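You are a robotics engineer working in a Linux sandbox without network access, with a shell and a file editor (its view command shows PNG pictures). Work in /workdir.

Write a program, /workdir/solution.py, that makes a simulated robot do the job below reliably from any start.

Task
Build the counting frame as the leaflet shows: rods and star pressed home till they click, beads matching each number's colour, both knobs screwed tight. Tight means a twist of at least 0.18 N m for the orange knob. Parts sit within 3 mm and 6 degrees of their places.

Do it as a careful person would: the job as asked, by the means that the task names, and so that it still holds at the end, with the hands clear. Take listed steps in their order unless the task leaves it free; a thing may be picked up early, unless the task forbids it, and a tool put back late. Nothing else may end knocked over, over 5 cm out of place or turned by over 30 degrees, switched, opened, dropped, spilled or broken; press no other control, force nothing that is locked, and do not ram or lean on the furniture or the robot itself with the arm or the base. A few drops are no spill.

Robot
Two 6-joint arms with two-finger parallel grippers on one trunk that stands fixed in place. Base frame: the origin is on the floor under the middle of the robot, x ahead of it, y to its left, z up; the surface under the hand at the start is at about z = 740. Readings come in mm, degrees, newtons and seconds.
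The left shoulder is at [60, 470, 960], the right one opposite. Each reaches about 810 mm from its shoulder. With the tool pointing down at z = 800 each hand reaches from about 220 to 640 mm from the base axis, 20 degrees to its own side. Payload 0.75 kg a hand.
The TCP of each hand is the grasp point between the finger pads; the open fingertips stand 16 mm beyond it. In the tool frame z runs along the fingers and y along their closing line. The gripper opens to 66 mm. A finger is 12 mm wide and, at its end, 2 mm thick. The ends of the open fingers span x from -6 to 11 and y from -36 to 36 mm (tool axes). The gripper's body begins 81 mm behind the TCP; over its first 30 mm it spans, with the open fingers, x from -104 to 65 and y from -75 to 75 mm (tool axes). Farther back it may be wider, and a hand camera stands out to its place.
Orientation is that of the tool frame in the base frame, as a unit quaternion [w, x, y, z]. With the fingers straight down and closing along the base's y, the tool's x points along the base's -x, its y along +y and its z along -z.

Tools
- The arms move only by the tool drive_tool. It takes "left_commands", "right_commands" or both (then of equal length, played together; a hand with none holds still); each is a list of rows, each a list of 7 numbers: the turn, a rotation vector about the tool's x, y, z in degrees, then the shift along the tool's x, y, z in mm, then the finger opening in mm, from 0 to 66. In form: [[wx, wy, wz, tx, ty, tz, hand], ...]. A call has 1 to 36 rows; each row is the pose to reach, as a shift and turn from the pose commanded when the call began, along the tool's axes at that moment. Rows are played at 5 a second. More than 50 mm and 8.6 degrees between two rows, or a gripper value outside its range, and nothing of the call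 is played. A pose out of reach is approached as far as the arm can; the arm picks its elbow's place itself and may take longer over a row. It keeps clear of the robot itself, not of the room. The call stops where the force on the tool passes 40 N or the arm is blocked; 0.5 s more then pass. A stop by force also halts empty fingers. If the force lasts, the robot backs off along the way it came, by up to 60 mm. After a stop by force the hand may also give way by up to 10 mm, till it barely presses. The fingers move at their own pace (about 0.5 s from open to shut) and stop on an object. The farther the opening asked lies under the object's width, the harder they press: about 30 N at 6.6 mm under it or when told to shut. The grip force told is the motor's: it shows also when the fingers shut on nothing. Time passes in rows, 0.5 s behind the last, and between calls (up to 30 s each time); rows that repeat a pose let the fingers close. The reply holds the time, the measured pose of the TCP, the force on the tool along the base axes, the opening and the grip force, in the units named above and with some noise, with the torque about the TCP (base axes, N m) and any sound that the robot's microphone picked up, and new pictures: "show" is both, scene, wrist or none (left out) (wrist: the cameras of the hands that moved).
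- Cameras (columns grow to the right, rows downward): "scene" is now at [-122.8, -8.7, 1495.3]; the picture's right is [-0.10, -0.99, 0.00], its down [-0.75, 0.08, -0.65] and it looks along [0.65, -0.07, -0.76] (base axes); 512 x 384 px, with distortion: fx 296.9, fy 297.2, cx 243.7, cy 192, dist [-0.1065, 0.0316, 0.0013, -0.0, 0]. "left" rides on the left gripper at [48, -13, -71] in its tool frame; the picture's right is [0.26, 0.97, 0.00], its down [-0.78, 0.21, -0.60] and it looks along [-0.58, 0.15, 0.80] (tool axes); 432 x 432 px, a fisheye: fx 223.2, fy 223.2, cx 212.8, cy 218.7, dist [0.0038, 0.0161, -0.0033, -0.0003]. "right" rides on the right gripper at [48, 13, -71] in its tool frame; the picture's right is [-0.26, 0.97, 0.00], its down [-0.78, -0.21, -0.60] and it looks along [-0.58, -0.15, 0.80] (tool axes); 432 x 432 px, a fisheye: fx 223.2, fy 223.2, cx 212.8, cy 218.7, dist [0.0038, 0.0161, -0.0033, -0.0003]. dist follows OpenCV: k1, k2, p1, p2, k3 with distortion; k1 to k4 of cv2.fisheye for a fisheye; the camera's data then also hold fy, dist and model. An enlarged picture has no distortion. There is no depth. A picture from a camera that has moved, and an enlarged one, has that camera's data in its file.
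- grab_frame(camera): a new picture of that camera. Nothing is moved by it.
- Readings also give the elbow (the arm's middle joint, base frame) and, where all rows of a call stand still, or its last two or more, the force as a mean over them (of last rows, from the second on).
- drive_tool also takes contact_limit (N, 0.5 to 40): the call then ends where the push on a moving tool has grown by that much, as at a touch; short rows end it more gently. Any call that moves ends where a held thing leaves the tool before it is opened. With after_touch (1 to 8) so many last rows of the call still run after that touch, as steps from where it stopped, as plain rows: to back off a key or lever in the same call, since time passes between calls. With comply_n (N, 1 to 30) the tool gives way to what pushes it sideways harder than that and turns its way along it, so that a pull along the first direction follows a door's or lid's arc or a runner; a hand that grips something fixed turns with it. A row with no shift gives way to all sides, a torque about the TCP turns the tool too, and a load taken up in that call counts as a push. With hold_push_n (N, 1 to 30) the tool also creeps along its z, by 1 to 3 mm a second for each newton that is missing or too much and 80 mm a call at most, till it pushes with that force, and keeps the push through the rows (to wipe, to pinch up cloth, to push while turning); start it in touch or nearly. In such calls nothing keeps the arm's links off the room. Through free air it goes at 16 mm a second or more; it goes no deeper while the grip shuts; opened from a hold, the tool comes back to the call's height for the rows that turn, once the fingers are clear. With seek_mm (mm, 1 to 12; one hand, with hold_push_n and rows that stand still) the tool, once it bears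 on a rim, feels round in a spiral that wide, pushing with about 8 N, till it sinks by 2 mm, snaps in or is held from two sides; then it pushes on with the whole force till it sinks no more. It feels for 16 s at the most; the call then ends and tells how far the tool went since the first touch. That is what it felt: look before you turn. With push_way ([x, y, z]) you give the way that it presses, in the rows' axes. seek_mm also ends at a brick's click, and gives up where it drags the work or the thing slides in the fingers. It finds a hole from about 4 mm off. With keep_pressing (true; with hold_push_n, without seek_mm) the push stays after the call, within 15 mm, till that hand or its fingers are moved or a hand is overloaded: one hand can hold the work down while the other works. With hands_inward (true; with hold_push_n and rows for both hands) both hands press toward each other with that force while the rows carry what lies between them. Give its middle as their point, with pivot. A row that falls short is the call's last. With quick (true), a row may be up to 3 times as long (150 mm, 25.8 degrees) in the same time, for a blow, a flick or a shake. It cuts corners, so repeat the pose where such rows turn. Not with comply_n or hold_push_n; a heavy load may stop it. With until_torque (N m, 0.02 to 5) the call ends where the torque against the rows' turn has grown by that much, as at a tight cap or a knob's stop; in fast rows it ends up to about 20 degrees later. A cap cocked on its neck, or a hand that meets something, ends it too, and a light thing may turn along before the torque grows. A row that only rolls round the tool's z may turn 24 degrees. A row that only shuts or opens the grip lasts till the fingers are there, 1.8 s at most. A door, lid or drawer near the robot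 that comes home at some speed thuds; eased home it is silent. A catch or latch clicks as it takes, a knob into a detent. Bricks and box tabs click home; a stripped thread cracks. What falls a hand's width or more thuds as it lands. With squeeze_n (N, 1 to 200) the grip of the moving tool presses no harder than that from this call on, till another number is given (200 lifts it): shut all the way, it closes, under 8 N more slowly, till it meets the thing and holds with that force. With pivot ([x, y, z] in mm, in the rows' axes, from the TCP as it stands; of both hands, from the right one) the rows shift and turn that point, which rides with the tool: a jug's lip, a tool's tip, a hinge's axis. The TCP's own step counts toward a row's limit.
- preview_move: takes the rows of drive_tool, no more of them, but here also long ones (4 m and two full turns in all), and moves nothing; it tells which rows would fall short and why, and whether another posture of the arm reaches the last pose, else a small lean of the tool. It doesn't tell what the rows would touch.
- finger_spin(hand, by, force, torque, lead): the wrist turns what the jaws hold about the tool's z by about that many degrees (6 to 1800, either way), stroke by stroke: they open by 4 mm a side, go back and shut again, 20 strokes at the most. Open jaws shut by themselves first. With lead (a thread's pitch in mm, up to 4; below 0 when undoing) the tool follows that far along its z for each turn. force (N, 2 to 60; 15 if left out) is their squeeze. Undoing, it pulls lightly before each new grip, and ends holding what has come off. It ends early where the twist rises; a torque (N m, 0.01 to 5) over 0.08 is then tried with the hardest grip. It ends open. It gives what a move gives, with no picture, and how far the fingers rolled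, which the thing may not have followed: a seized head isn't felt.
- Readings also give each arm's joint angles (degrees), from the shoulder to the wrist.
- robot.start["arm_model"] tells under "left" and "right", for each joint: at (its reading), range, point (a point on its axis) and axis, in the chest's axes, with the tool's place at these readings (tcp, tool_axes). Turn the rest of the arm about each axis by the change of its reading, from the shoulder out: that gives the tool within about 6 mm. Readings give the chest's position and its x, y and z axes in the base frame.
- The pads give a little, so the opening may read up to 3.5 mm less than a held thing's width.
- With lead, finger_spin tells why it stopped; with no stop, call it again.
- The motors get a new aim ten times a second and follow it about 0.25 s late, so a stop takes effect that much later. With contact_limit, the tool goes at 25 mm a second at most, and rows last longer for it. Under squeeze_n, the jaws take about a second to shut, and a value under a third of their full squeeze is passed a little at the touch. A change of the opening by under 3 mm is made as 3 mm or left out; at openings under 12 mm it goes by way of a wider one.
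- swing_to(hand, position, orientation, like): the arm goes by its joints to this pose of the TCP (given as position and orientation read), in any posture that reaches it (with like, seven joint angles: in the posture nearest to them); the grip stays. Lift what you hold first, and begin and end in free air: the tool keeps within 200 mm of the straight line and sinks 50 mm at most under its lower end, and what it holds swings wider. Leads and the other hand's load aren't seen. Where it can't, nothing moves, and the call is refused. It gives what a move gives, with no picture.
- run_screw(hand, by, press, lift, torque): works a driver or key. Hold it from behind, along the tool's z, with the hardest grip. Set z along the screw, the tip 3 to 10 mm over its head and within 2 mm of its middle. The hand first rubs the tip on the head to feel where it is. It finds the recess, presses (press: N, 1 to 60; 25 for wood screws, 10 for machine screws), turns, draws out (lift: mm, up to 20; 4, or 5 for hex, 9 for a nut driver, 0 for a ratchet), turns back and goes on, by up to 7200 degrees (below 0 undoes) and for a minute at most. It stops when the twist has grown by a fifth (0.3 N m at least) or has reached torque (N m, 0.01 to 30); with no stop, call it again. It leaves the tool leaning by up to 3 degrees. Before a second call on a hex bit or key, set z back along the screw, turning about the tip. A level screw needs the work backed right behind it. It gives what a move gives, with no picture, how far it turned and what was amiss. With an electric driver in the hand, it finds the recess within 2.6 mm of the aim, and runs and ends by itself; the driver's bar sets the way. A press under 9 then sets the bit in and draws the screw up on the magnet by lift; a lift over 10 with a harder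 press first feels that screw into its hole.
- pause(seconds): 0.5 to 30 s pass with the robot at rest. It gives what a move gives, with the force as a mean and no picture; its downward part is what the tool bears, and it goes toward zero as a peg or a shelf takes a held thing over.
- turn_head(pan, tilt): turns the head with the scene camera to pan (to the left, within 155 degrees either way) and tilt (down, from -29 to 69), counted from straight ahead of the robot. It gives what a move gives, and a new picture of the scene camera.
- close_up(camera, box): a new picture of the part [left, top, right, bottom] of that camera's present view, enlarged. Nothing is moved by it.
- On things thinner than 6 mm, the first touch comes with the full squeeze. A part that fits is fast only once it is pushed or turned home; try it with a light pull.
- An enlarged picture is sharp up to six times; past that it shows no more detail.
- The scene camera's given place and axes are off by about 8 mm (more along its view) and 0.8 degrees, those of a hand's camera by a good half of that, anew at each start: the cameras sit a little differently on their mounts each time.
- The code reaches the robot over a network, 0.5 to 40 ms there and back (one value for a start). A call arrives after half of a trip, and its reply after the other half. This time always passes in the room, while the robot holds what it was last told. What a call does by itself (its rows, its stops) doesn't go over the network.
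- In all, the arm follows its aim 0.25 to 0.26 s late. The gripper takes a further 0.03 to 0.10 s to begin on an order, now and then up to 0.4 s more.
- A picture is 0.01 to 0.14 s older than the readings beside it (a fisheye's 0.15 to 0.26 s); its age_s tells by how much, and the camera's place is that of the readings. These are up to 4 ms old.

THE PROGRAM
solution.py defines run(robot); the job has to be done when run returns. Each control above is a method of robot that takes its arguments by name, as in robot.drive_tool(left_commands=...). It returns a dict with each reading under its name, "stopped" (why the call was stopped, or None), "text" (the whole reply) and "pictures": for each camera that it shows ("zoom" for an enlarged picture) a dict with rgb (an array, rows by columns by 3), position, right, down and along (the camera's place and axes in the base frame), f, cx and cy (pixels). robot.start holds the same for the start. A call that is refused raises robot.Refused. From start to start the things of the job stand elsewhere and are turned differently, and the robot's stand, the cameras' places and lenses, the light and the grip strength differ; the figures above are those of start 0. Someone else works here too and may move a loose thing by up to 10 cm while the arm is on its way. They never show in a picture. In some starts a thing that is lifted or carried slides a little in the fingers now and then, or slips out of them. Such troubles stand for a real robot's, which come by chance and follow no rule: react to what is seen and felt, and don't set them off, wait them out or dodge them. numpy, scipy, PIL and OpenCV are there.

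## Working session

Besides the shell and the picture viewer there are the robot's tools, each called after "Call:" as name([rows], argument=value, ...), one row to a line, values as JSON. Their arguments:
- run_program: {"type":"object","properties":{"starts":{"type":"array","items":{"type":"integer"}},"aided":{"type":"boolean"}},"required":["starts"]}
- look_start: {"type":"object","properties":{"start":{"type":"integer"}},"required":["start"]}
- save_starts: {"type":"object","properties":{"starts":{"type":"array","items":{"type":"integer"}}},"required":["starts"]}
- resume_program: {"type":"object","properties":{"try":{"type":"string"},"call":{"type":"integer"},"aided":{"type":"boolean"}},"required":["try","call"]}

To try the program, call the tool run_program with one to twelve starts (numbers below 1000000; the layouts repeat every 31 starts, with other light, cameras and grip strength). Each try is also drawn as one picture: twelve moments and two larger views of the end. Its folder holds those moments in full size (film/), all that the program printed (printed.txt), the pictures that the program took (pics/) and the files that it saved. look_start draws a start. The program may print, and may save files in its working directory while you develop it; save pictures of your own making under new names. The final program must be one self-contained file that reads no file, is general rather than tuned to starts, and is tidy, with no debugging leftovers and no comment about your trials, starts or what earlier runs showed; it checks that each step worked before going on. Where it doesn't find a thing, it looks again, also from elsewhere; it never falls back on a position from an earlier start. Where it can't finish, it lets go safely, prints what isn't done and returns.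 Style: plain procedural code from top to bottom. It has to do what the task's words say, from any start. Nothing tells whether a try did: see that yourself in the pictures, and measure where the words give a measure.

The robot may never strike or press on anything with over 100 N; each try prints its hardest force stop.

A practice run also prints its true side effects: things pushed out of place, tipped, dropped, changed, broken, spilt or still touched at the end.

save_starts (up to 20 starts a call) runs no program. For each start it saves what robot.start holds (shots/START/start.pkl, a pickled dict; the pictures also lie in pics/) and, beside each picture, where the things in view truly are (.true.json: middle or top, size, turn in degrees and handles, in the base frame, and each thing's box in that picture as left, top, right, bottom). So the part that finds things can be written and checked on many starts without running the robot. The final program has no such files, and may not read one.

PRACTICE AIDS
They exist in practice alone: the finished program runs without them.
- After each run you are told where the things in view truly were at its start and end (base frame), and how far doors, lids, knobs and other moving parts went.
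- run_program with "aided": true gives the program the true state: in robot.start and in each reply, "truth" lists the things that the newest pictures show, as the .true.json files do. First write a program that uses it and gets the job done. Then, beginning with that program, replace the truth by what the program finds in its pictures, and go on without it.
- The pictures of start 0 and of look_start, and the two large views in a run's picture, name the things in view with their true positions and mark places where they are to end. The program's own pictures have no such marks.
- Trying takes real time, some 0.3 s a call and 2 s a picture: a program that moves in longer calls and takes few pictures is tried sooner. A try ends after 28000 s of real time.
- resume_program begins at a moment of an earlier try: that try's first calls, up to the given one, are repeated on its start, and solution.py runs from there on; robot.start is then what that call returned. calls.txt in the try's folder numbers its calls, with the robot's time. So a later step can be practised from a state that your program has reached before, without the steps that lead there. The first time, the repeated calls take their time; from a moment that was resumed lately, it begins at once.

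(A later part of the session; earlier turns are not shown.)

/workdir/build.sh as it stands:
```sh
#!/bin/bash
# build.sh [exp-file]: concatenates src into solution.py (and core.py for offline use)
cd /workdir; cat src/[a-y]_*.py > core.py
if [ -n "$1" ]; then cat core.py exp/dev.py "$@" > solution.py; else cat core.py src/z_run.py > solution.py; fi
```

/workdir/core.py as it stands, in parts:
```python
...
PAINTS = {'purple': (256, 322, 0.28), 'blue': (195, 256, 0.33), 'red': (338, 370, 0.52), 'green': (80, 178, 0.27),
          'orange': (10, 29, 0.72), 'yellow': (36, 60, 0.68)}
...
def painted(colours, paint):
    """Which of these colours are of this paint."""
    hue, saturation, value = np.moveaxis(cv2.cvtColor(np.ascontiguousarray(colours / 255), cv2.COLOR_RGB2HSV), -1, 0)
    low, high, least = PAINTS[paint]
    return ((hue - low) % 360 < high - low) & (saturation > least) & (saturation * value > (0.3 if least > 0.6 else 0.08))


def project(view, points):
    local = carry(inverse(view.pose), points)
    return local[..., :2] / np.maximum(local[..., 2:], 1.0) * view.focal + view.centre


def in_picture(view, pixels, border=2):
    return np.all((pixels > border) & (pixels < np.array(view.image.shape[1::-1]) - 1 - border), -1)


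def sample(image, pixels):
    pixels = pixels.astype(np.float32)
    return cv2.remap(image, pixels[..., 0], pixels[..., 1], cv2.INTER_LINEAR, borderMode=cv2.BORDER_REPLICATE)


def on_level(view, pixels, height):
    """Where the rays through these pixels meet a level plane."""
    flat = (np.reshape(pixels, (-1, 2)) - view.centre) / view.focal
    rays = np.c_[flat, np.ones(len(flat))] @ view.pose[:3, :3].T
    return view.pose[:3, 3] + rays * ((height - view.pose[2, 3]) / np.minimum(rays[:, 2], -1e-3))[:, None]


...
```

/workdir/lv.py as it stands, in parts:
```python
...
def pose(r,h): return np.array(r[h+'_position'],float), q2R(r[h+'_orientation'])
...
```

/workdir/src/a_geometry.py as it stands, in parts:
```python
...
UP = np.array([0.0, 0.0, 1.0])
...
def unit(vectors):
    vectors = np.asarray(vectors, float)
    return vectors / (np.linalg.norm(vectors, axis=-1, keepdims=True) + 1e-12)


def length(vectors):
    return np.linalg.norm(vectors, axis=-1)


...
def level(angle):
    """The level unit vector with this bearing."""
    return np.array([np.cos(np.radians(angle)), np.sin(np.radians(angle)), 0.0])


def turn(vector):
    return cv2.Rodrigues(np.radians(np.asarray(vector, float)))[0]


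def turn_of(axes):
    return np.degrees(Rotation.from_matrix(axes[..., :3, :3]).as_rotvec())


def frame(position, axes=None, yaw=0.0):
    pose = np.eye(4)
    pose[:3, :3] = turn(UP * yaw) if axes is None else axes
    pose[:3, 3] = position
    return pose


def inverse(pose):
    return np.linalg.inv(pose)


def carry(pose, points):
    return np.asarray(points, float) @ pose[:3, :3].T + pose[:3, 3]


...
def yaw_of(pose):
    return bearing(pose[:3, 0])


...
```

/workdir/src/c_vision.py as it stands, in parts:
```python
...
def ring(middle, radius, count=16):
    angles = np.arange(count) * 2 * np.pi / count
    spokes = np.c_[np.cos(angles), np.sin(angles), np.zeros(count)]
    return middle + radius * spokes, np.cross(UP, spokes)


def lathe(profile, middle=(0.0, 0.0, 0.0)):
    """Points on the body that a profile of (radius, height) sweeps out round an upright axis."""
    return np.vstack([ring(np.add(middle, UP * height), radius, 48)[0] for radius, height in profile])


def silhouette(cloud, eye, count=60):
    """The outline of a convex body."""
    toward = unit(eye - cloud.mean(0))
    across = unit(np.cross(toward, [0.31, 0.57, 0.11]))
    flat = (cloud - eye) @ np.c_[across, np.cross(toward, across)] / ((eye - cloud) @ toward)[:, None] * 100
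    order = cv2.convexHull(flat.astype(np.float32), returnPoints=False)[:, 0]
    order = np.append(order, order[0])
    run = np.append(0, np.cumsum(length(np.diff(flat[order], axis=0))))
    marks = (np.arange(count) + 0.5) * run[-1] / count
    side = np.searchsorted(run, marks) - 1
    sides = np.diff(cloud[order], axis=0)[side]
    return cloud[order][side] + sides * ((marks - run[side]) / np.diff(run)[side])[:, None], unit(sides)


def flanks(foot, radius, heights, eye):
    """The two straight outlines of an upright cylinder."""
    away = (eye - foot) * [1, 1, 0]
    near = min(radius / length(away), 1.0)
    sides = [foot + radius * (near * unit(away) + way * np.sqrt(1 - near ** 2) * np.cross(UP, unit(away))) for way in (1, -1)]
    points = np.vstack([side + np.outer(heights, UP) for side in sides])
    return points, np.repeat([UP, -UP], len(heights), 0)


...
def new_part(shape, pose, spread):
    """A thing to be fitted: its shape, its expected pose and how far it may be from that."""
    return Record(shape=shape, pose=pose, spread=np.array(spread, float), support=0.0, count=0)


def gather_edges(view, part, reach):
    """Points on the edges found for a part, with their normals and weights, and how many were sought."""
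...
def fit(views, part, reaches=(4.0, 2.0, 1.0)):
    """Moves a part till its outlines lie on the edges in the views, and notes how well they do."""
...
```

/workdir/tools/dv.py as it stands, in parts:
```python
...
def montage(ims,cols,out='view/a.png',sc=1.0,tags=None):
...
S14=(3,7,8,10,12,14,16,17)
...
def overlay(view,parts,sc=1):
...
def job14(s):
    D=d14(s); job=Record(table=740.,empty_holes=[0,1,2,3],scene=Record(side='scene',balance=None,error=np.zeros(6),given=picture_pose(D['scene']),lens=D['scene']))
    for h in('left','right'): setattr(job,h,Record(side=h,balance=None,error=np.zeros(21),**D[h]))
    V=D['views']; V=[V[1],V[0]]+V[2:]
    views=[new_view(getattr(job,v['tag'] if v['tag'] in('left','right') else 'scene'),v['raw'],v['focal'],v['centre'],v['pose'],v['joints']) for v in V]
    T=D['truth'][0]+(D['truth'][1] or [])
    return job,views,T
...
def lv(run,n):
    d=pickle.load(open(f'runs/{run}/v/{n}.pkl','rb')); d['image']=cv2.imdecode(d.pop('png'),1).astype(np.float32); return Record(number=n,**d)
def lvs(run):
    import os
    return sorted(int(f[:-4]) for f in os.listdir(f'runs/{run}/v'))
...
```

```bash
cd /workdir; ls exp runs tools shots | head -120; cat exp/e4.py; python3 -c "
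import json;d=json.load(open('shots/0/pics/000_scene.true.json')) if __import__('os').path.exists('shots/0/pics/000_scene.true.json') else None
print(json.dumps(d)[:3000])"
```

```text
exp:
dev.py
e1.py
e2.py
e3.py
e4.py

runs:
002_start1
003_start0
005_start0
006_start0
006_start1
007_start0
008_start0
009_start0
010_start0
011_start0
012_start0
013_start0
014_start10
014_start12
014_start14
014_start16
014_start17
014_start3
014_start7
014_start8
015_start10
015_start3
015_start8
016_start0
017_start0

shots:
0
1
10
11
12
13
14
15
16
17
18
19
2
3
31
32
33
34
4
5
6
7
8
9

tools:
cal1.py
cal2.py
cal2b.py
cal3.py
cal4.py
dv.py
grid.py
mont.py
plot.py
sys1.py
def run(robot):
    robot = Spy(robot); job = restore(robot, '/workdir/runs/016_start0/ck_cal.pkl')
    def show(arm, name, p, size, stations):
        for d, tilt, zmin in stations:
            best = None
            for sw in range(-90, 91, 15):
                for more in range(0, 30, 5):
                    axes = tool_axes(bearing(np.array(p) - arm.shoulder) + sw, tilt + more); P = frame(p - axes @ (unit([-0.4, 0.1 * arm.sign, 1]) * d + arm.mount[:3, 3]), axes)
                    P[2, 3] = max(P[2, 3], zmin); H = P.copy(); H[2, 3] = max(H[2, 3], 930)
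                    sc = min(room_in_joints(arm, P), room_in_joints(arm, H), 8) - more * .2 - abs(sw) * .01 - (sw * arm.sign < -5) * 3
                    if best is None or sc > best[0]: best = (sc, P, H, sw, more)
            _, P, H, sw, more = best
            swing(arm, H); line(arm, P, speed=35); log(name, tilt + more, sw, 'err', step_between(P, arm.tool)); look(job, arm, [p], size); line(arm, H, speed=35)
    o = np.array([-2, -2, 0])
    show(job.left, 'bead', o + [438, 304, 754], 22, [(115, 35, 785)])
    park(job.left)
    show(job.right, 'knob', o + [462, -308, 757], 22, [(120, 42, 790)])
    show(job.right, 'star', o + [624, -309, 752], 30, [(125, 30, 790)])
    show(job.right, 'rod', o + [476, -383, 872], 10, [(125, 0, 900), (125, 45, 900)])
    show(job.right, 'holder', o + [476, -383, 775], 25, [(230, 25, 910)])
    show(job.right, 'rail', o + [524, -163, 765], 35, [(130, 0, 800), (125, 40, 800)])
    show(job.right, 'railend', o + [407, -127, 757], 22, [(130, 0, 800), (125, 40, 800)])
    park(job.right)
    show(job.left, 'hole', carry(job.base, HOLES[0]), 8, [(220, 0, 920)])
    show(job.left, 'stud', carry(job.base, POSTS[0] + [0, 0, 108]), 16, [(120, 40, 905)])
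{"time_s": 0.0, "things": [{"name": "counting frame base", "centre": [506.0, 61.0, 813.0], "size": [290.0, 120.0, 147.0], "yaw": -25.0, "tilt": 0, "foot_top_z": [740.0, 887.0], "box": [169, 143, 239, 241]}, {"name": "purple bead", "centre": [570.0, 311.0, 754.0], "size": [30.0, 30.0, 18.0], "yaw": -87.0, "tilt": 0, "foot_top_z": [745.0, 763.0], "box": [129, 187, 139, 195]}, {"name": "blue bead", "centre": [434.0, 369.0, 754.0], "size": [30.0, 30.0, 18.0], "yaw": -87.0, "tilt": 0, "foot_top_z": [745.0, 763.0], "box": [105, 218, 115, 229]}, {"name": "blue bead", "centre": [634.0, 348.0, 754.0], "size": [30.0, 30.0, 18.0], "yaw": -87.0, "tilt": 0, "foot_top_z": [745.0, 763.0]}, {"name": "red bead", "centre": [502.0, 340.0, 754.0], "size": [30.0, 30.0, 18.0], "yaw": -87.0, "tilt": 0, "foot_top_z": [745.0, 763.0], "box": [118, 201, 127, 211]}, {"name": "red bead", "centre": [638.0, 282.0, 754.0], "size": [30.0, 30.0, 18.0], "yaw": -87.0, "tilt": 0, "foot_top_z": [745.0, 763.0]}, {"name": "red bead", "centre": [498.0, 406.0, 754.0], "size": [30.0, 30.0, 18.0], "yaw": -87.0, "tilt": 0, "foot_top_z": [745.0, 763.0], "box": [98, 204, 108, 214]}, {"name": "green bead", "centre": [438.0, 304.0, 754.0], "size": [30.0, 30.0, 18.0], "yaw": -87.0, "tilt": 0, "foot_top_z": [745.0, 763.0], "box": [125, 216, 136, 226]}, {"name": "green bead", "centre": [630.0, 414.0, 754.0], "size": [30.0, 30.0, 18.0], "yaw": -87.0, "tilt": 0, "foot_top_z": [745.0, 763.0], "box": [104, 176, 113, 184]}, {"name": "green bead", "centre": [506.0, 275.0, 754.0], "size": [30.0, 30.0, 18.0], "yaw": -87.0, "tilt": 0, "foot_top_z": [745.0, 763.0], "box": [137, 198, 147, 209]}, {"name": "green bead", "centre": [566.0, 377.0, 754.0], "size": [30.0, 30.0, 18.0], "yaw": -87.0, "tilt": 0, "foot_top_z": [745.0, 763.0],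 "box": [110, 187, 120, 197]}, {"name": "top rail", "centre": [524.0, -163.0, 761.0], "size": [270.0, 28.0, 21.0], "yaw": -17.0, "tilt": 12, "foot_top_z": [740.0, 782.0], "box": [263, 158, 283, 224]}, {"name": "bead rod", "centre": [476.0, -383.0, 812.0], "size": [8.0, 8.0, 126.0], "yaw": -90.0, "tilt": 0, "foot_top_z": [749.0, 875.0], "box": [340, 167, 351, 192]}, {"name": "bead rod", "centre": [526.0, -383.0, 812.0], "size": [8.0, 8.0, 126.0], "yaw": -90.0, "tilt": 0, "foot_top_z": [749.0, 875.0], "box": [337, 156, 346, 181]}, {"name": "bead rod", "centre": [576.0, -383.0, 812.0], "size": [8.0, 8.0, 126.0], "yaw": -90.0, "tilt": 0, "foot_top_z": [749.0, 875.0], "box": [332, 146, 341, 171]}, {"name": "bead rod", "centre": [626.0, -384.0, 812.0], "size": [8.0, 8.0, 126.0], "yaw": -90.0, "tilt": 0, "foot_top_z": [749.0, 875.0], "box": [328, 136, 337, 161]}]}
```

View /workdir/start0/pics/000_scene.png

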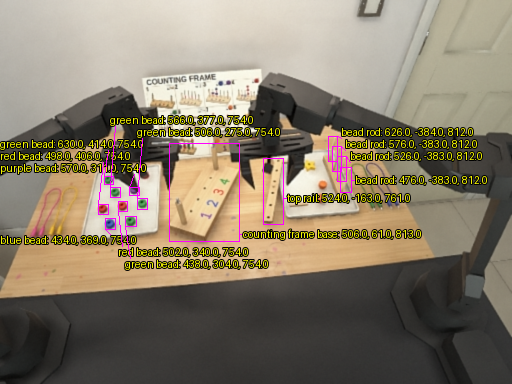

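```bash
cd /workdir; ./build.sh exp/e4.py; cat > /tmp/a.py <<'E'
import sys; sys.path.insert(0,'/workdir'); sys.path.insert(0,'/workdir/tools')
from dv import *
ns=lvs('017_start0'); print(ns)
V=[lv('017_start0',n) for n in ns]
print([v.image.shape for v in V])
montage([v.image for v in V],4,sc=0.8,tags=ns)
E
python3 /tmp/a.py
```

```text
[46, 51, 55, 59, 63, 67, 71, 75, 79, 83, 88, 92]
[(432, 432, 3), (432, 432, 3), (432, 432, 3), (432, 432, 3), (432, 432, 3), (432, 432, 3), (432, 432, 3), (432, 432, 3), (432, 432, 3), (432, 432, 3), (432, 432, 3), (432, 432, 3)]
```

View /workdir/view/a.png

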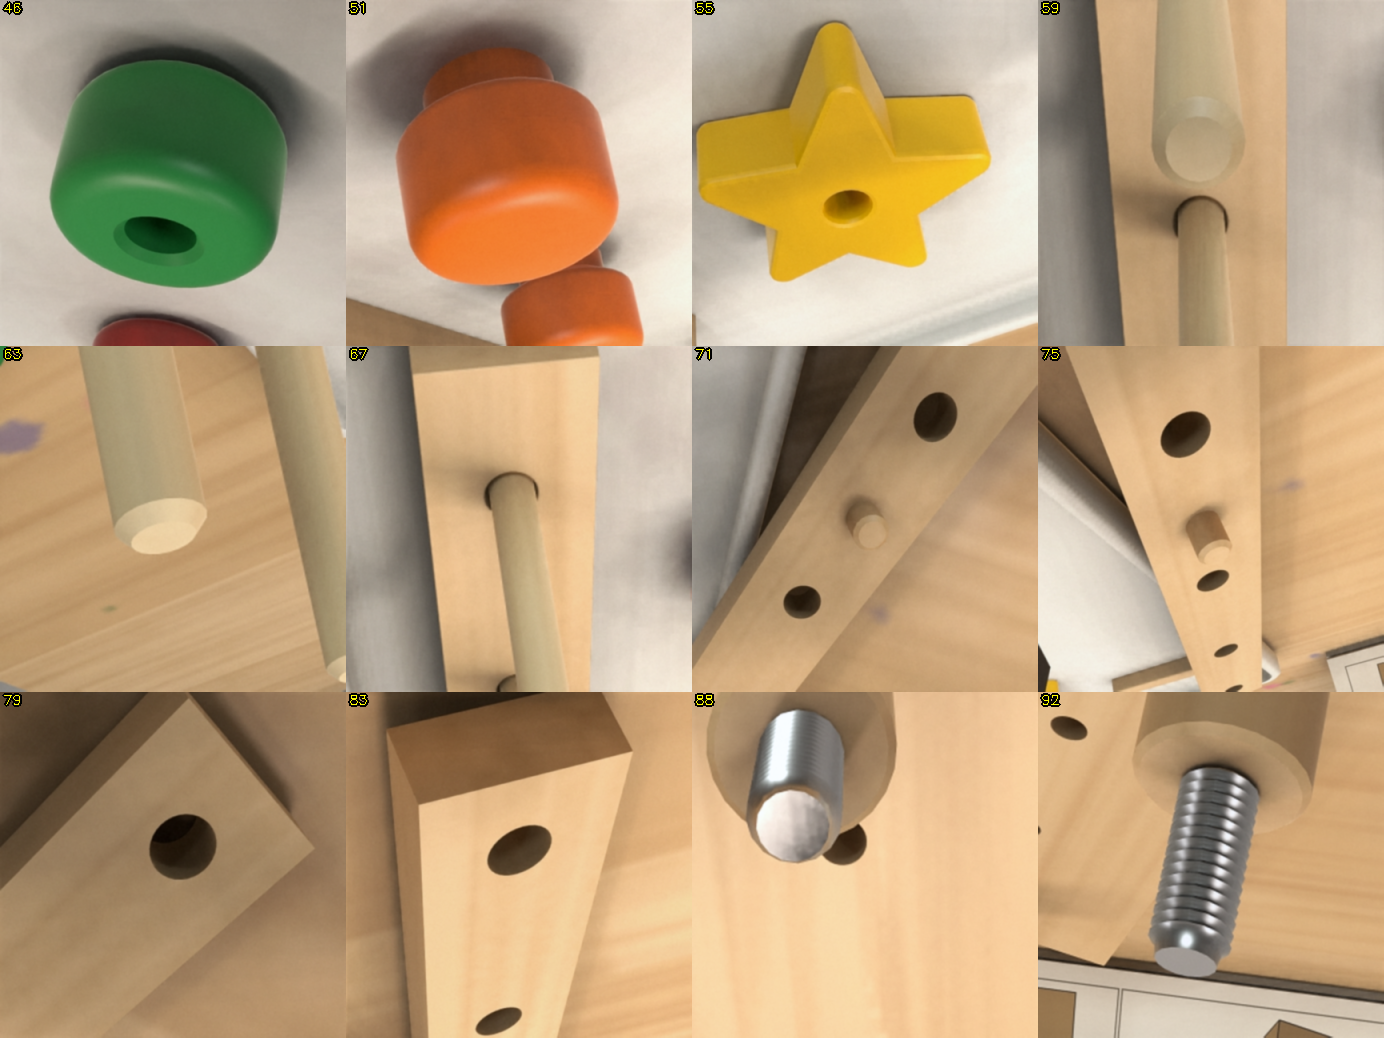

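```bash
cd /workdir; cat > /tmp/a.py <<'E'
import sys; sys.path.insert(0,'/workdir'); sys.path.insert(0,'/workdir/tools')
from dv import *
def topdown(views,z=745,res=2.0):
    xs=np.arange(800,150,-res); ys=np.arange(600,-600,-res)
    P=np.stack([*np.meshgrid(xs,ys,indexing='ij'),np.full((len(xs),len(ys)),z)],-1)
    out=np.zeros(P.shape,np.float32)
    for v in views[::-1]:
        uv=project(v,P); m=in_picture(v,uv); out[m]=sample(v.image,uv)[m]
    return out
ims=[]
for s in S14:
    job,views,T=job14(s); ims.append(topdown(views[:5]))
montage(ims,2,tags=S14,sc=1.15)
E
python3 /tmp/a.py
```

```text
(no output)
```

View /workdir/view/a.png

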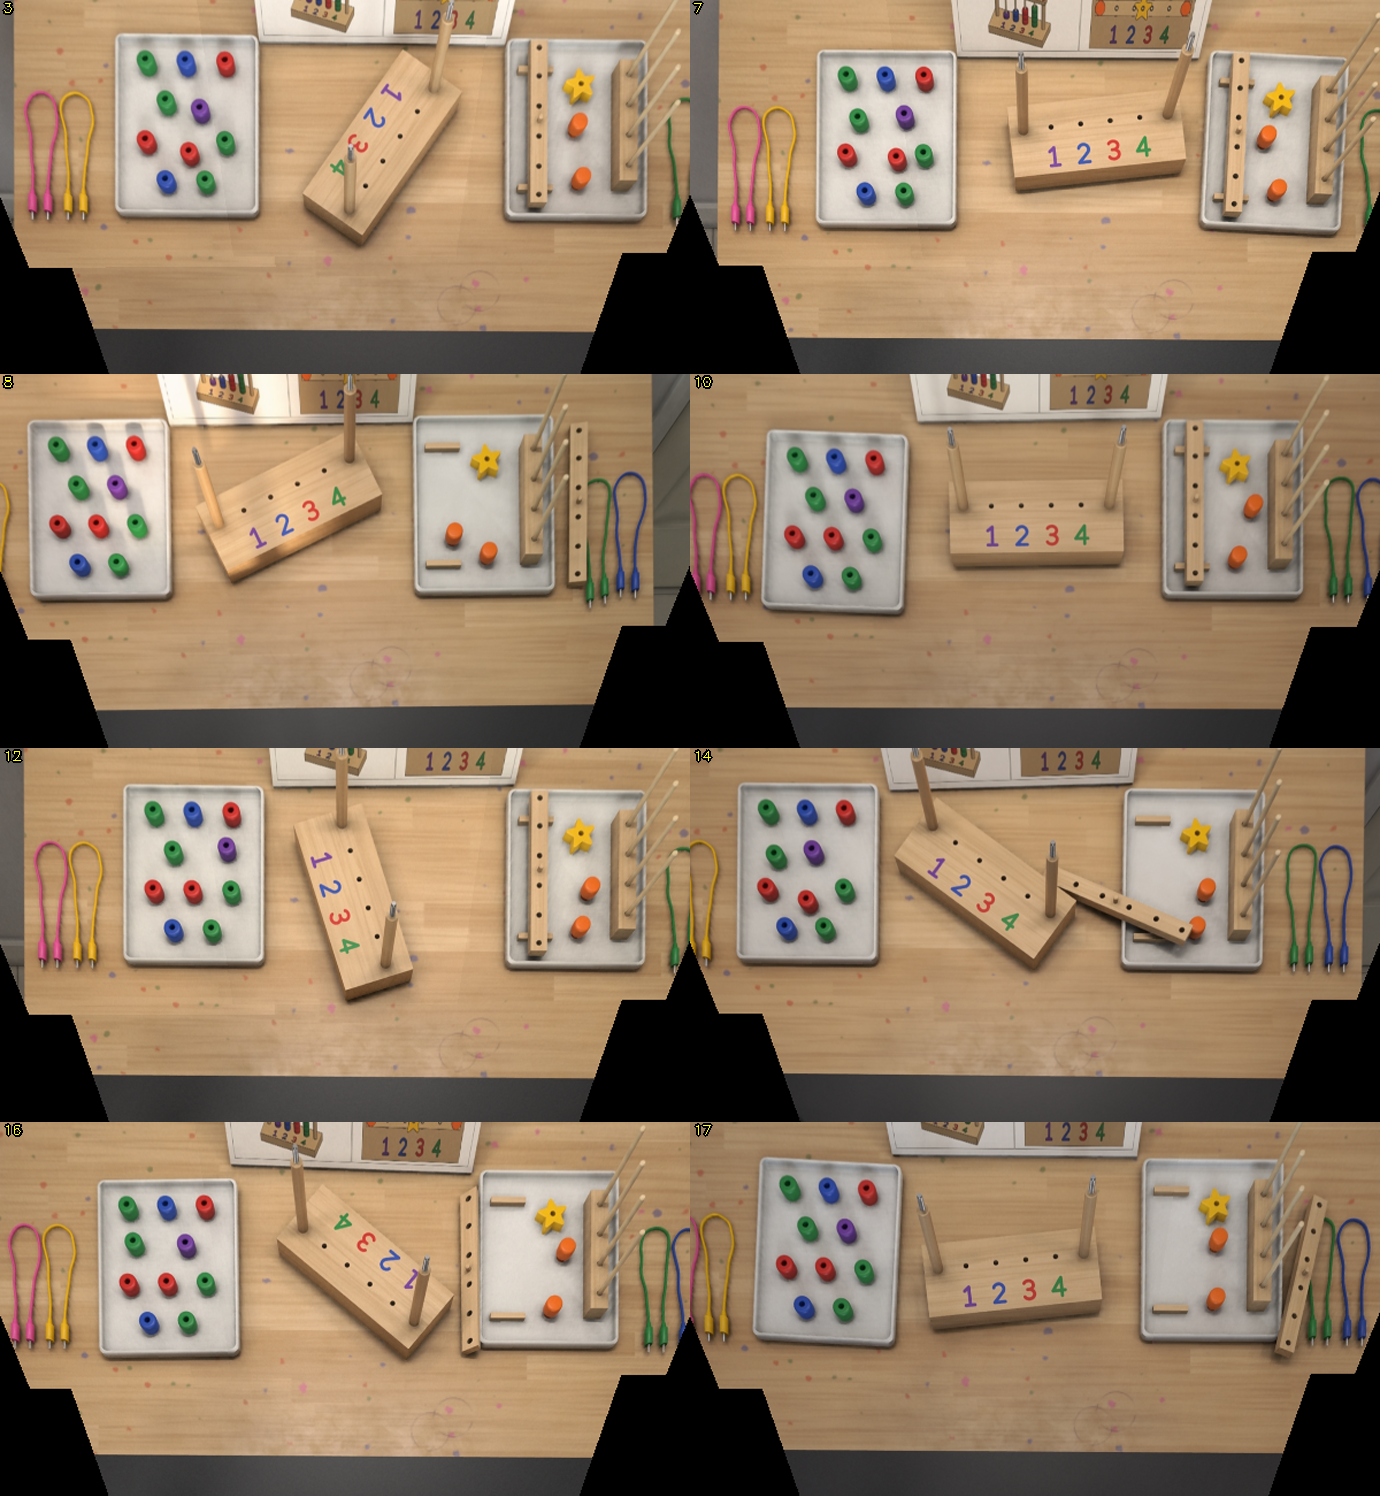

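```bash
cd /workdir; python3 - <<'E'
import re
s=open('src/c_vision.py').read()
a=s.index('def silhouette'); b=s.index('def flanks')
new='''def silhouette(bodies, eye, spacing):
    """The outline of convex bodies taken together; each is a cloud of points."""
    middle = np.vstack(bodies).mean(0)
    toward = unit(eye - middle)
    across = unit(np.cross(toward, [0.31, 0.57, 0.11]))

    def flat(points):
        return (points - eye) @ np.c_[across, np.cross(toward, across)] * (length(eye - middle) / ((eye - points) @ toward))[:, None]

    hulls = [body[cv2.convexHull(flat(body).astype(np.float32), returnPoints=False)[:, 0]] for body in bodies]
    rims = [np.roll(flat(hull), -1, 0) - flat(hull) for hull in hulls]
    pieces = []
    for hull, rim in zip(hulls, rims):
        run = np.append(0, np.cumsum(length(rim)))
        marks = np.arange(spacing / 2, run[-1], spacing)
        side = np.searchsorted(run, marks) - 1
        sides = (np.roll(hull, -1, 0) - hull)[side]
        points = hull[side] + sides * ((marks - run[side]) / length(rim)[side])[:, None]
        free = np.ones(len(points), bool)
        for other, other_rim in zip(hulls, rims):
            if other is not hull:
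                outward = unit(other_rim[:, ::-1] * [1, -1])
                free &= np.sum((flat(points)[:, None] - flat(other)) * outward, -1).max(1) > 0.8
        pieces.append((points[free], unit(sides[free])))
    return tuple(map(np.vstack, zip(*pieces)))


'''
open('src/c_vision.py','w').write(s[:a]+new+s[b:])
E
./build.sh exp/e4.py; cat > tools/shp.py <<'E'
import sys; sys.path.insert(0,'/workdir'); sys.path.insert(0,'/workdir/tools')
from dv import *
def rounded(radius,height,rim,way):
    a=np.radians([0,22.5,45,67.5,90]); return list(zip(radius-rim+rim*np.cos(a),height-way*rim+way*rim*np.sin(a)))
def bead(p):
    h,rim,hole,ch=p; B=[lathe(rounded(15,h,rim,1)+rounded(15,-h,rim,-1))]
    return lambda eye:[(*silhouette(B,eye,1.5),'green'),(*ring(UP*(h-ch),hole),'hole')]
def knob(p):
    hh,rim,nr,rim2=p; B=[lathe(rounded(14,12,rim,1)+rounded(14,12-hh,abs(rim2),-1)),lathe([(nr,12-hh),(nr,-12)])]
    return lambda eye:[(*silhouette(B,eye,1.2),'orange')]
def star(p):
    R,r,tip,h=p; B=[]
    for k in range(5):
        a=90+72*k; o=np.vstack([ring(level(a)*(R-tip),tip,24)[0],[level(a+36)*r,level(a-36)*r,[0,0,0]]]); B.append(np.vstack([o+UP*h,o-UP*h]))
    return lambda eye:[(*silhouette(B,eye,1.2),'yellow')]
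def pfit(fac,p,views,poses,spread):
    p=np.array(p,float); parts=[new_part(fac(p),P,spread) for P in poses]
    for v,pt in zip(views,parts): fit([v],pt,(8,6,4,3,2,1))
    def cost(p):
        c=0
        for v,pt in zip(views,parts):
            q=fit([v],new_part(fac(p),pt.pose,spread),(1.5,1)); e,n=gather_edges(v,q,1.0); c+=(np.minimum(e[:,6]**2,.25).sum()+.25*(n-len(e)))/n
        return c
    from scipy.optimize import minimize
    r=minimize(cost,p,method='Powell',options=dict(xtol=.03,ftol=1e-2,maxfev=250),bounds=[(x-2.5 if x>2.6 else 0.05,x+2.5) for x in p]); p=r.x
    parts=[fit([v],new_part(fac(p),pt.pose,spread),(2,1,1)) for v,pt in zip(views,parts)]
    print(fac.__name__,p,r.fun,[(pt.pose[:3,3],round(yaw_of(pt.pose),1),round(pt.support,2)) for pt in parts])
    return [overlay(v,[pt]) for v,pt in zip(views,parts)]
if __name__=='__main__':
    ims=[]; S=[8,8,1.5,1,1,.01]
    ims+=pfit(bead,[9,3.5,5,1],[lv('016_start0',47),lv('017_start0',46)],[frame([436,302,754])]*2,S)
    ims+=pfit(knob,[16,3,9,.5],[lv('016_start0',57),lv('017_start0',51)],[frame([460,-310,757])]*2,S)
    V=[lv('016_start0',65),lv('016_start0',69),lv('017_start0',55)]
    best=max((fit([V[2]],new_part(star([22,10,2,7]),frame([622,-311,752],yaw=y),[8,8,1,1,1,10]),(8,6,4,3,2,1)) for y in range(0,72,12)),key=lambda q:q.support)
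    ims+=pfit(star,[22,10,2,7],V,[best.pose]*3,[8,8,1.5,1,1,5])
    montage(ims,4,sc=.8)
E
time python3 tools/shp.py; grep -h -o '"name": "[^"]*\(star\|knob\)[^}]*' shots/*/pics/000_scene.true.json | head -5
```

```text
bead [8.73 3.13 4.69 0.67] 0.07904513458244516 [(array([436.85, 301.14, 753.55]), np.float64(0.0), np.float64(0.76)), (array([435.68, 300.3 , 754.54]), np.float64(0.0), np.float64(0.94))]
knob [15.75  4.2  10.31  0.46] 0.16040226392269763 [(array([ 456.84, -311.48,  753.93]), np.float64(-0.0), np.float64(1.0)), (array([ 459.62, -312.79,  753.36]), np.float64(-0.0), np.float64(0.35))]
star [22.59 11.66  1.85  5.99] 0.341021086750826 [(array([ 613.98, -313.97,  768.33]), np.float64(-8.6), np.float64(0.71)), (array([ 607.11, -306.91,  758.95]), np.float64(0.0), np.float64(0.07)), (array([ 606.23, -309.1 ,  761.6 ]), np.float64(-7.4), np.float64(0.86))]
"name": "orange knob", "centre": [468.0, -409.0, 757.0], "size": [28.0, 28.0, 24.0], "yaw": -93.0, "tilt": 0, "foot_top_z": [745.0, 769.0], "box": [339, 175, 348, 184]
real	0m12.383s
user	0m12.514s
sys	0m0.044s
```

View /workdir/view/a.png

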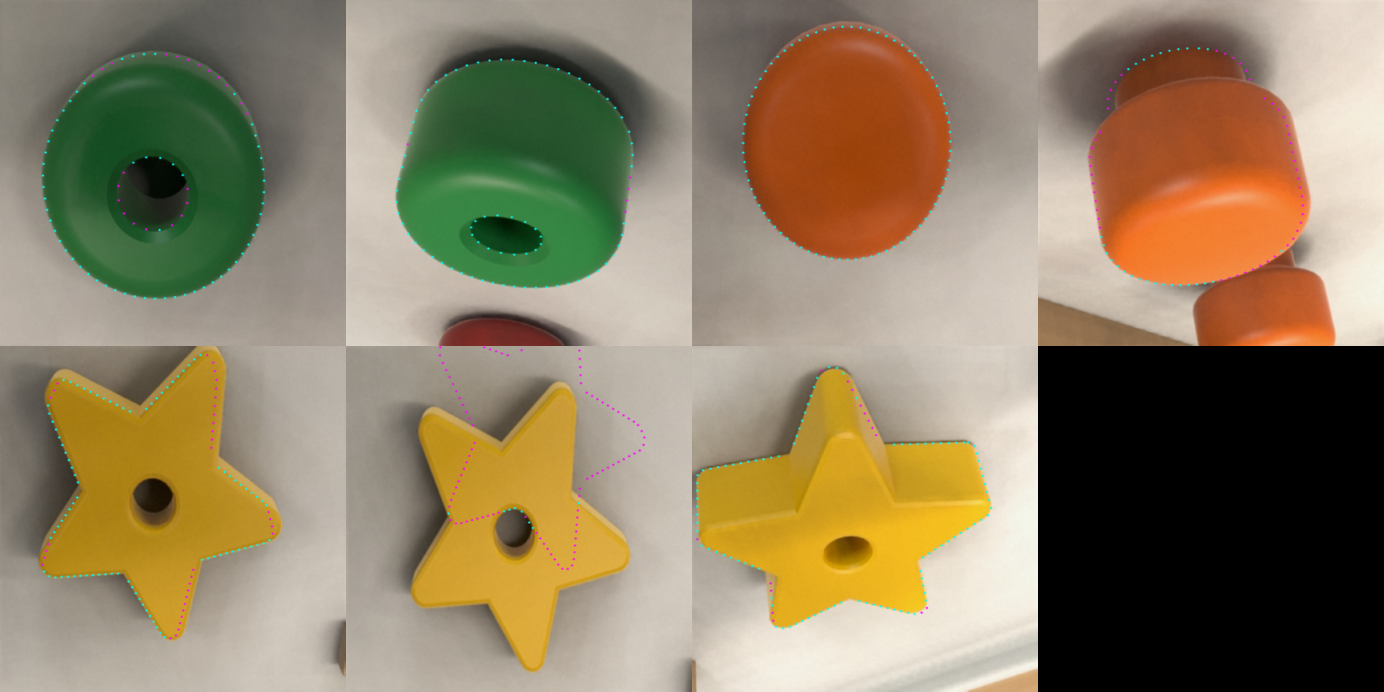

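```bash
cd /workdir; grep -h -o '[^{]*star[^}]*' runs/01[46]*/*.txt | head -3; cat > /tmp/a.py <<'E'
import sys; sys.path.insert(0,'/workdir'); sys.path.insert(0,'/workdir/tools')
from shp import *
from scipy.optimize import minimize
job,views,T=job14(3); print([t for t in T if 'star' in t['name']])
def sd(v,paint):
    hsv=cv2.cvtColor(v.image/255,cv2.COLOR_RGB2HSV); lo,hi,_=PAINTS[paint]
    m=((hsv[...,0]>lo-5)&(hsv[...,0]<hi)&(hsv[...,1]>.42)).astype(np.uint8)
    cs,_=cv2.findContours(m,cv2.RETR_EXTERNAL,cv2.CHAIN_APPROX_NONE); m[:]=0; cv2.drawContours(m,[max(cs,key=len)],-1,1,-1)
    return cv2.distanceTransform(1-m,cv2.DIST_L2,5)-cv2.distanceTransform(m,cv2.DIST_L2,5)
def go(fac,paint,p,V,poses,zfix,yawfree):
    D=[sd(v,paint) for v in V]; n=len(p)
    def un(x): return x[:n],[frame([x[n+2*i],x[n+2*i+1],zfix(x)],yaw=x[-1]*yawfree) for i in range(len(V))]
    def cost(x):
        p,Ps=un(x); sh=fac(p); c=0
        for v,d,P in zip(V,D,Ps):
            pts=carry(P,sh(carry(inverse(P),v.pose[:3,3]))[0][0]); uv=project(v,pts); ok=in_picture(v,uv)
            c+=np.mean(np.log1p((sample(d,uv[ok][None])[0]/2)**2))
        return c
    x=np.r_[p,np.ravel(poses),-8.]
    for _ in range(3): r=minimize(cost,x,method='Powell',options=dict(xtol=.01,ftol=1e-3)); x=r.x
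    print(x,r.fun); p,Ps=un(x)
    return [overlay(v,[new_part(fac(p),P,[1]*6)]) for v,P in zip(V,Ps)]
ims=go(knob,'orange',[16,3,9,.5],[lv('017_start0',51)],[[460,-311]],lambda x:756.5,0)
V=[lv('016_start0',65),lv('016_start0',69),lv('017_start0',55)]
c=[on_level(v,np.argwhere(painted(v.image,'yellow')).mean(0)[::-1],752)[0,:2] for v in V]
ims+=go(star,'yellow',[27,12,2,7],V,c,lambda x:745+x[3],1)
montage(ims,4,sc=.8)
E
time python3 /tmp/a.py
```

```text
[64 81s] star 10 err [ 0.47  4.38 66.66 -0.6   1.65  0.1 ]
[68 84s] star 46 err [ 41.02   4.6  200.22  -3.69  34.7   19.29]
[]
[  17.05    6.38   10.17   -1.25  456.08 -310.35   -8.  ] 1.3312056
[  25.99   14.19    2.95    6.54  616.81 -313.6   623.81 -311.88  616.69 -313.23   -8.64] 0.819498
real	0m20.404s
user	0m20.444s
sys	0m0.100s
```

View /workdir/view/a.png

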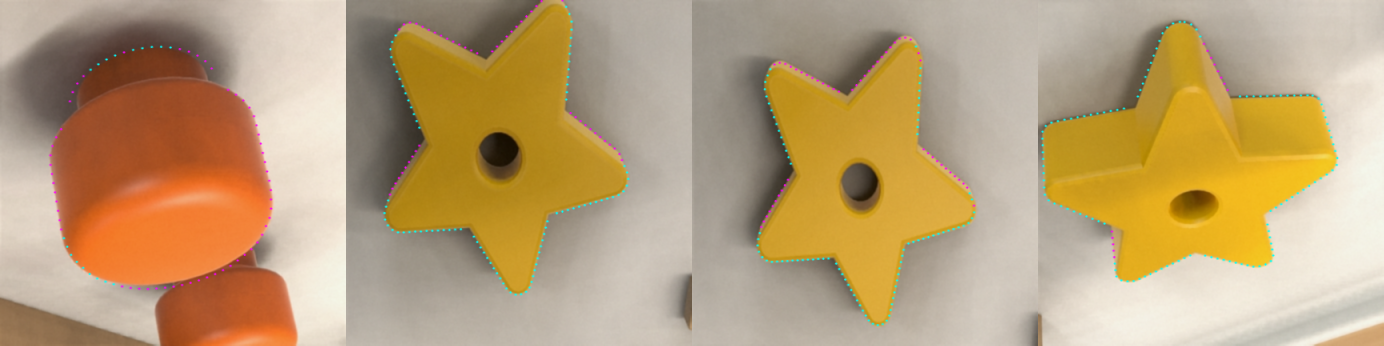

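```bash
cd /workdir; grep -rh -o '"name": "[^"]*star[^}]*' shots runs --include=*.json --include=*.txt | head -3; ls runs/017_start0; cat > /tmp/a.py <<'E'
import sys; sys.path.insert(0,'/workdir'); sys.path.insert(0,'/workdir/tools')
from shp import *
ims=[]
v=lv('017_start0',51)
for p in ([16,3,9,.5],[15,3,9,.5],[14,3,9,.5],[16,4,9,.5]):
    best=None
    for z in (752,755,758,761):
        c=on_level(v,[202,222],z)[0]
        q=fit([v],new_part(knob(p),frame(c),[8,8,8,3,3,.01]),(6,4,3,2,1,1))
        if best is None or q.support>best.support: best=q
    print(p,best.pose[:3,3],turn_of(best.pose),best.support); ims.append(overlay(v,[best]))
# rail
def rail(p):
    r1,r2,pr,ph=p
    H=[ring([u,0,0],r2 if abs(u)>100 else r1,24) for u in (-122,-75,-25,25,75,122)]; H=tuple(map(np.vstack,zip(*H)))
    xs=np.arange(-132,133,4.); ys=np.arange(-12,13,3.)
    E=(np.r_[np.c_[xs,xs*0-14,xs*0],np.c_[xs,xs*0+14,xs*0],np.c_[ys*0+135,ys,ys*0],np.c_[ys*0-135,ys,ys*0]],np.r_[[[1,0,0]]*len(xs),[[-1,0,0]]*len(xs),[[0,1,0]]*len(ys),[[0,-1,0]]*len(ys)])
    return lambda eye:[(*H,'hole'),(*E,'wood'),(*silhouette([lathe([(pr,0),(pr,ph-1),(pr-1,ph)])],eye,.8),'wood')]
P0=frame([522,-165,763],turn([0,0,-17])@turn([0,-3,0]))
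for n,pix,u in ((71,[304,89],-25),(75,[184,110],-25),(79,[229,193],-122),(83,[217,198],-122)):
    v=lv('017_start0',n); best=None
    for r in (4.3,4.5,4.75,5,5.25):
      for z in (752,758,764):
        for roll in (-12,0,12):
            A=turn([0,0,-17])@turn([roll,0,0]); c=on_level(v,pix,z)[0]; P=frame(c-A@[u,0,0],A)
            q=fit([v],new_part(rail([r,r,3.2,9]),P,[15,15,15,8,8,8]),(4,3,2,1,1)); q.r=r
            if best is None or q.count>best.count: best=q
    print(n,best.r,best.pose[:3,3],turn_of(best.pose),best.support); ims.append(overlay(v,[best]))
montage(ims,4,sc=.8)
E
time python3 /tmp/a.py
```

```text
calls.txt
film
film.png
log.txt
pics
printed.txt
solution.py
v
[16, 3, 9, 0.5] [ 458.39 -311.8   753.48] [ 0.51 -1.13  0.  ] 0.3625
[15, 3, 9, 0.5] [ 458.4  -311.77  753.51] [ 0.64 -1.05  0.  ] 0.3333333333333333
[14, 3, 9, 0.5] [ 458.41 -311.78  753.5 ] [ 0.55 -1.08 -0.  ] 0.3670886075949367
[16, 4, 9, 0.5] [ 457.41 -311.27  754.39] [ 0.65 -0.42 -0.  ] 0.3924050632911392
71 4.5 [ 518.05 -166.23  762.65] [-11.98  -1.29 -17.4 ] 0.92
75 4.3 [ 517.58 -164.68  762.96] [-13.04  -1.61 -17.56] 0.8391959798994975
79 4.5 [ 517.1  -166.7   764.48] [-13.39  -1.51 -17.74] 1.0
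83 4.3 [ 517.6  -164.68  762.24] [-11.57  -1.83 -17.52] 0.9662921348314607
real	0m4.942s
user	0m5.019s
sys	0m0.088s
```

View /workdir/view/a.png

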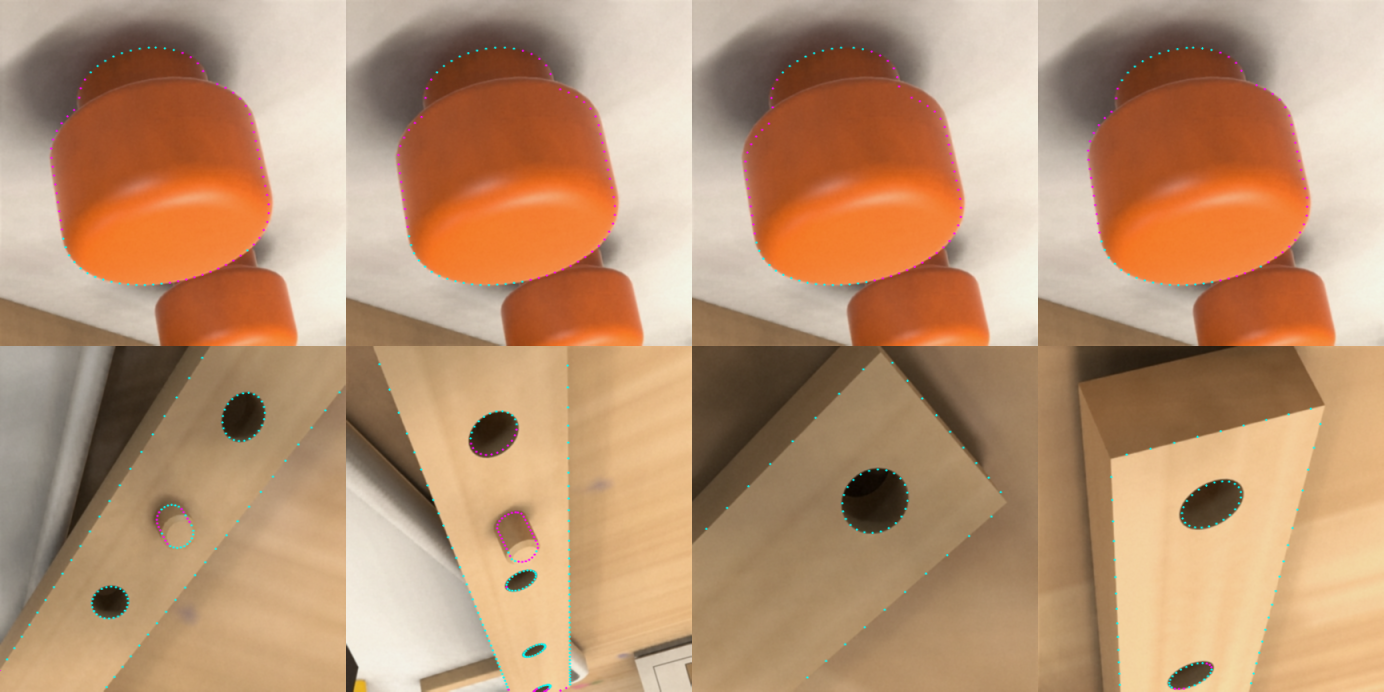

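```bash
cd /workdir; cat > /tmp/a.py <<'E'
import sys; sys.path.insert(0,'/workdir'); sys.path.insert(0,'/workdir/tools')
from shp import *
v=lv('017_start0',51); hsv=cv2.cvtColor(v.image/255,cv2.COLOR_RGB2HSV)
print(hsv[220,60:100:3]); print(hsv[200,305:340:3])
v=lv('017_start0',55); hsv=cv2.cvtColor(v.image/255,cv2.COLOR_RGB2HSV)
print(hsv[110,205:245:3])
v=lv('016_start0',47); hsv=cv2.cvtColor(v.image/255,cv2.COLOR_RGB2HSV)
print(hsv[70:110:3,250])
job,views,T=job14(8)
hsv=cv2.cvtColor(views[1].image/255,cv2.COLOR_RGB2HSV).reshape(-1,3); w=hsv[(hsv[:,0]>15)&(hsv[:,0]<45)&(hsv[:,1]>.2)]; print(np.percentile(w,[.1,1,10,50,90,99,99.9],axis=0))
E
python3 /tmp/a.py
```

```text
[[28.8   0.12  0.83]
 [21.82  0.15  0.84]
 [19.41  0.37  0.73]
 [18.57  0.47  0.69]
 [17.87  0.55  0.67]
 [17.82  0.59  0.67]
 [17.78  0.65  0.65]
 [18.58  0.68  0.65]
 [18.62  0.69  0.65]
 [19.32  0.71  0.65]
 [18.84  0.73  0.65]
 [19.35  0.75  0.65]
 [20.16  0.76  0.65]
 [20.16  0.76  0.64]]
[[18.99  0.74  0.74]
 [18.7   0.73  0.74]
 [18.22  0.71  0.75]
 [18.32  0.69  0.75]
 [17.76  0.65  0.75]
 [17.36  0.62  0.76]
 [16.99  0.58  0.77]
 [17.38  0.52  0.81]
 [19.09  0.4   0.87]
 [29.19  0.15  0.95]
 [30.97  0.13  0.93]
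 [30.97  0.13  0.93]]
[[43.05  0.85  0.82]
 [43.16  0.83  0.8 ]
 [42.    0.75  0.78]
 [39.83  0.58  0.78]
 [38.69  0.53  0.79]
 [38.49  0.53  0.79]
 [37.71  0.52  0.79]
 [38.29  0.52  0.79]
 [37.71  0.51  0.8 ]
 [38.06  0.46  0.8 ]
 [34.67  0.32  0.56]
 [34.    0.21  0.56]
 [34.84  0.21  0.58]
 [32.9   0.21  0.59]]
[[ 48.     0.07   0.28]
 [ 60.     0.07   0.27]
 [ 75.     0.12   0.26]
 [105.     0.2    0.4 ]
 [109.57   0.24   0.37]
 [112.5    0.25   0.37]
 [117.6    0.27   0.37]
 [120.     0.28   0.36]
 [118.     0.33   0.35]
 [126.32   0.46   0.32]
 [126.98   0.55   0.31]
 [129.13   0.6    0.3 ]
 [130.     0.62   0.31]
 [130.8    0.62   0.31]]
[[17.34  0.2   0.21]
 [25.24  0.24  0.31]
 [30.09  0.38  0.63]
 [31.12  0.42  0.74]
 [32.01  0.46  0.87]
 [38.26  0.71  0.94]
 [42.42  0.86  0.98]]
```

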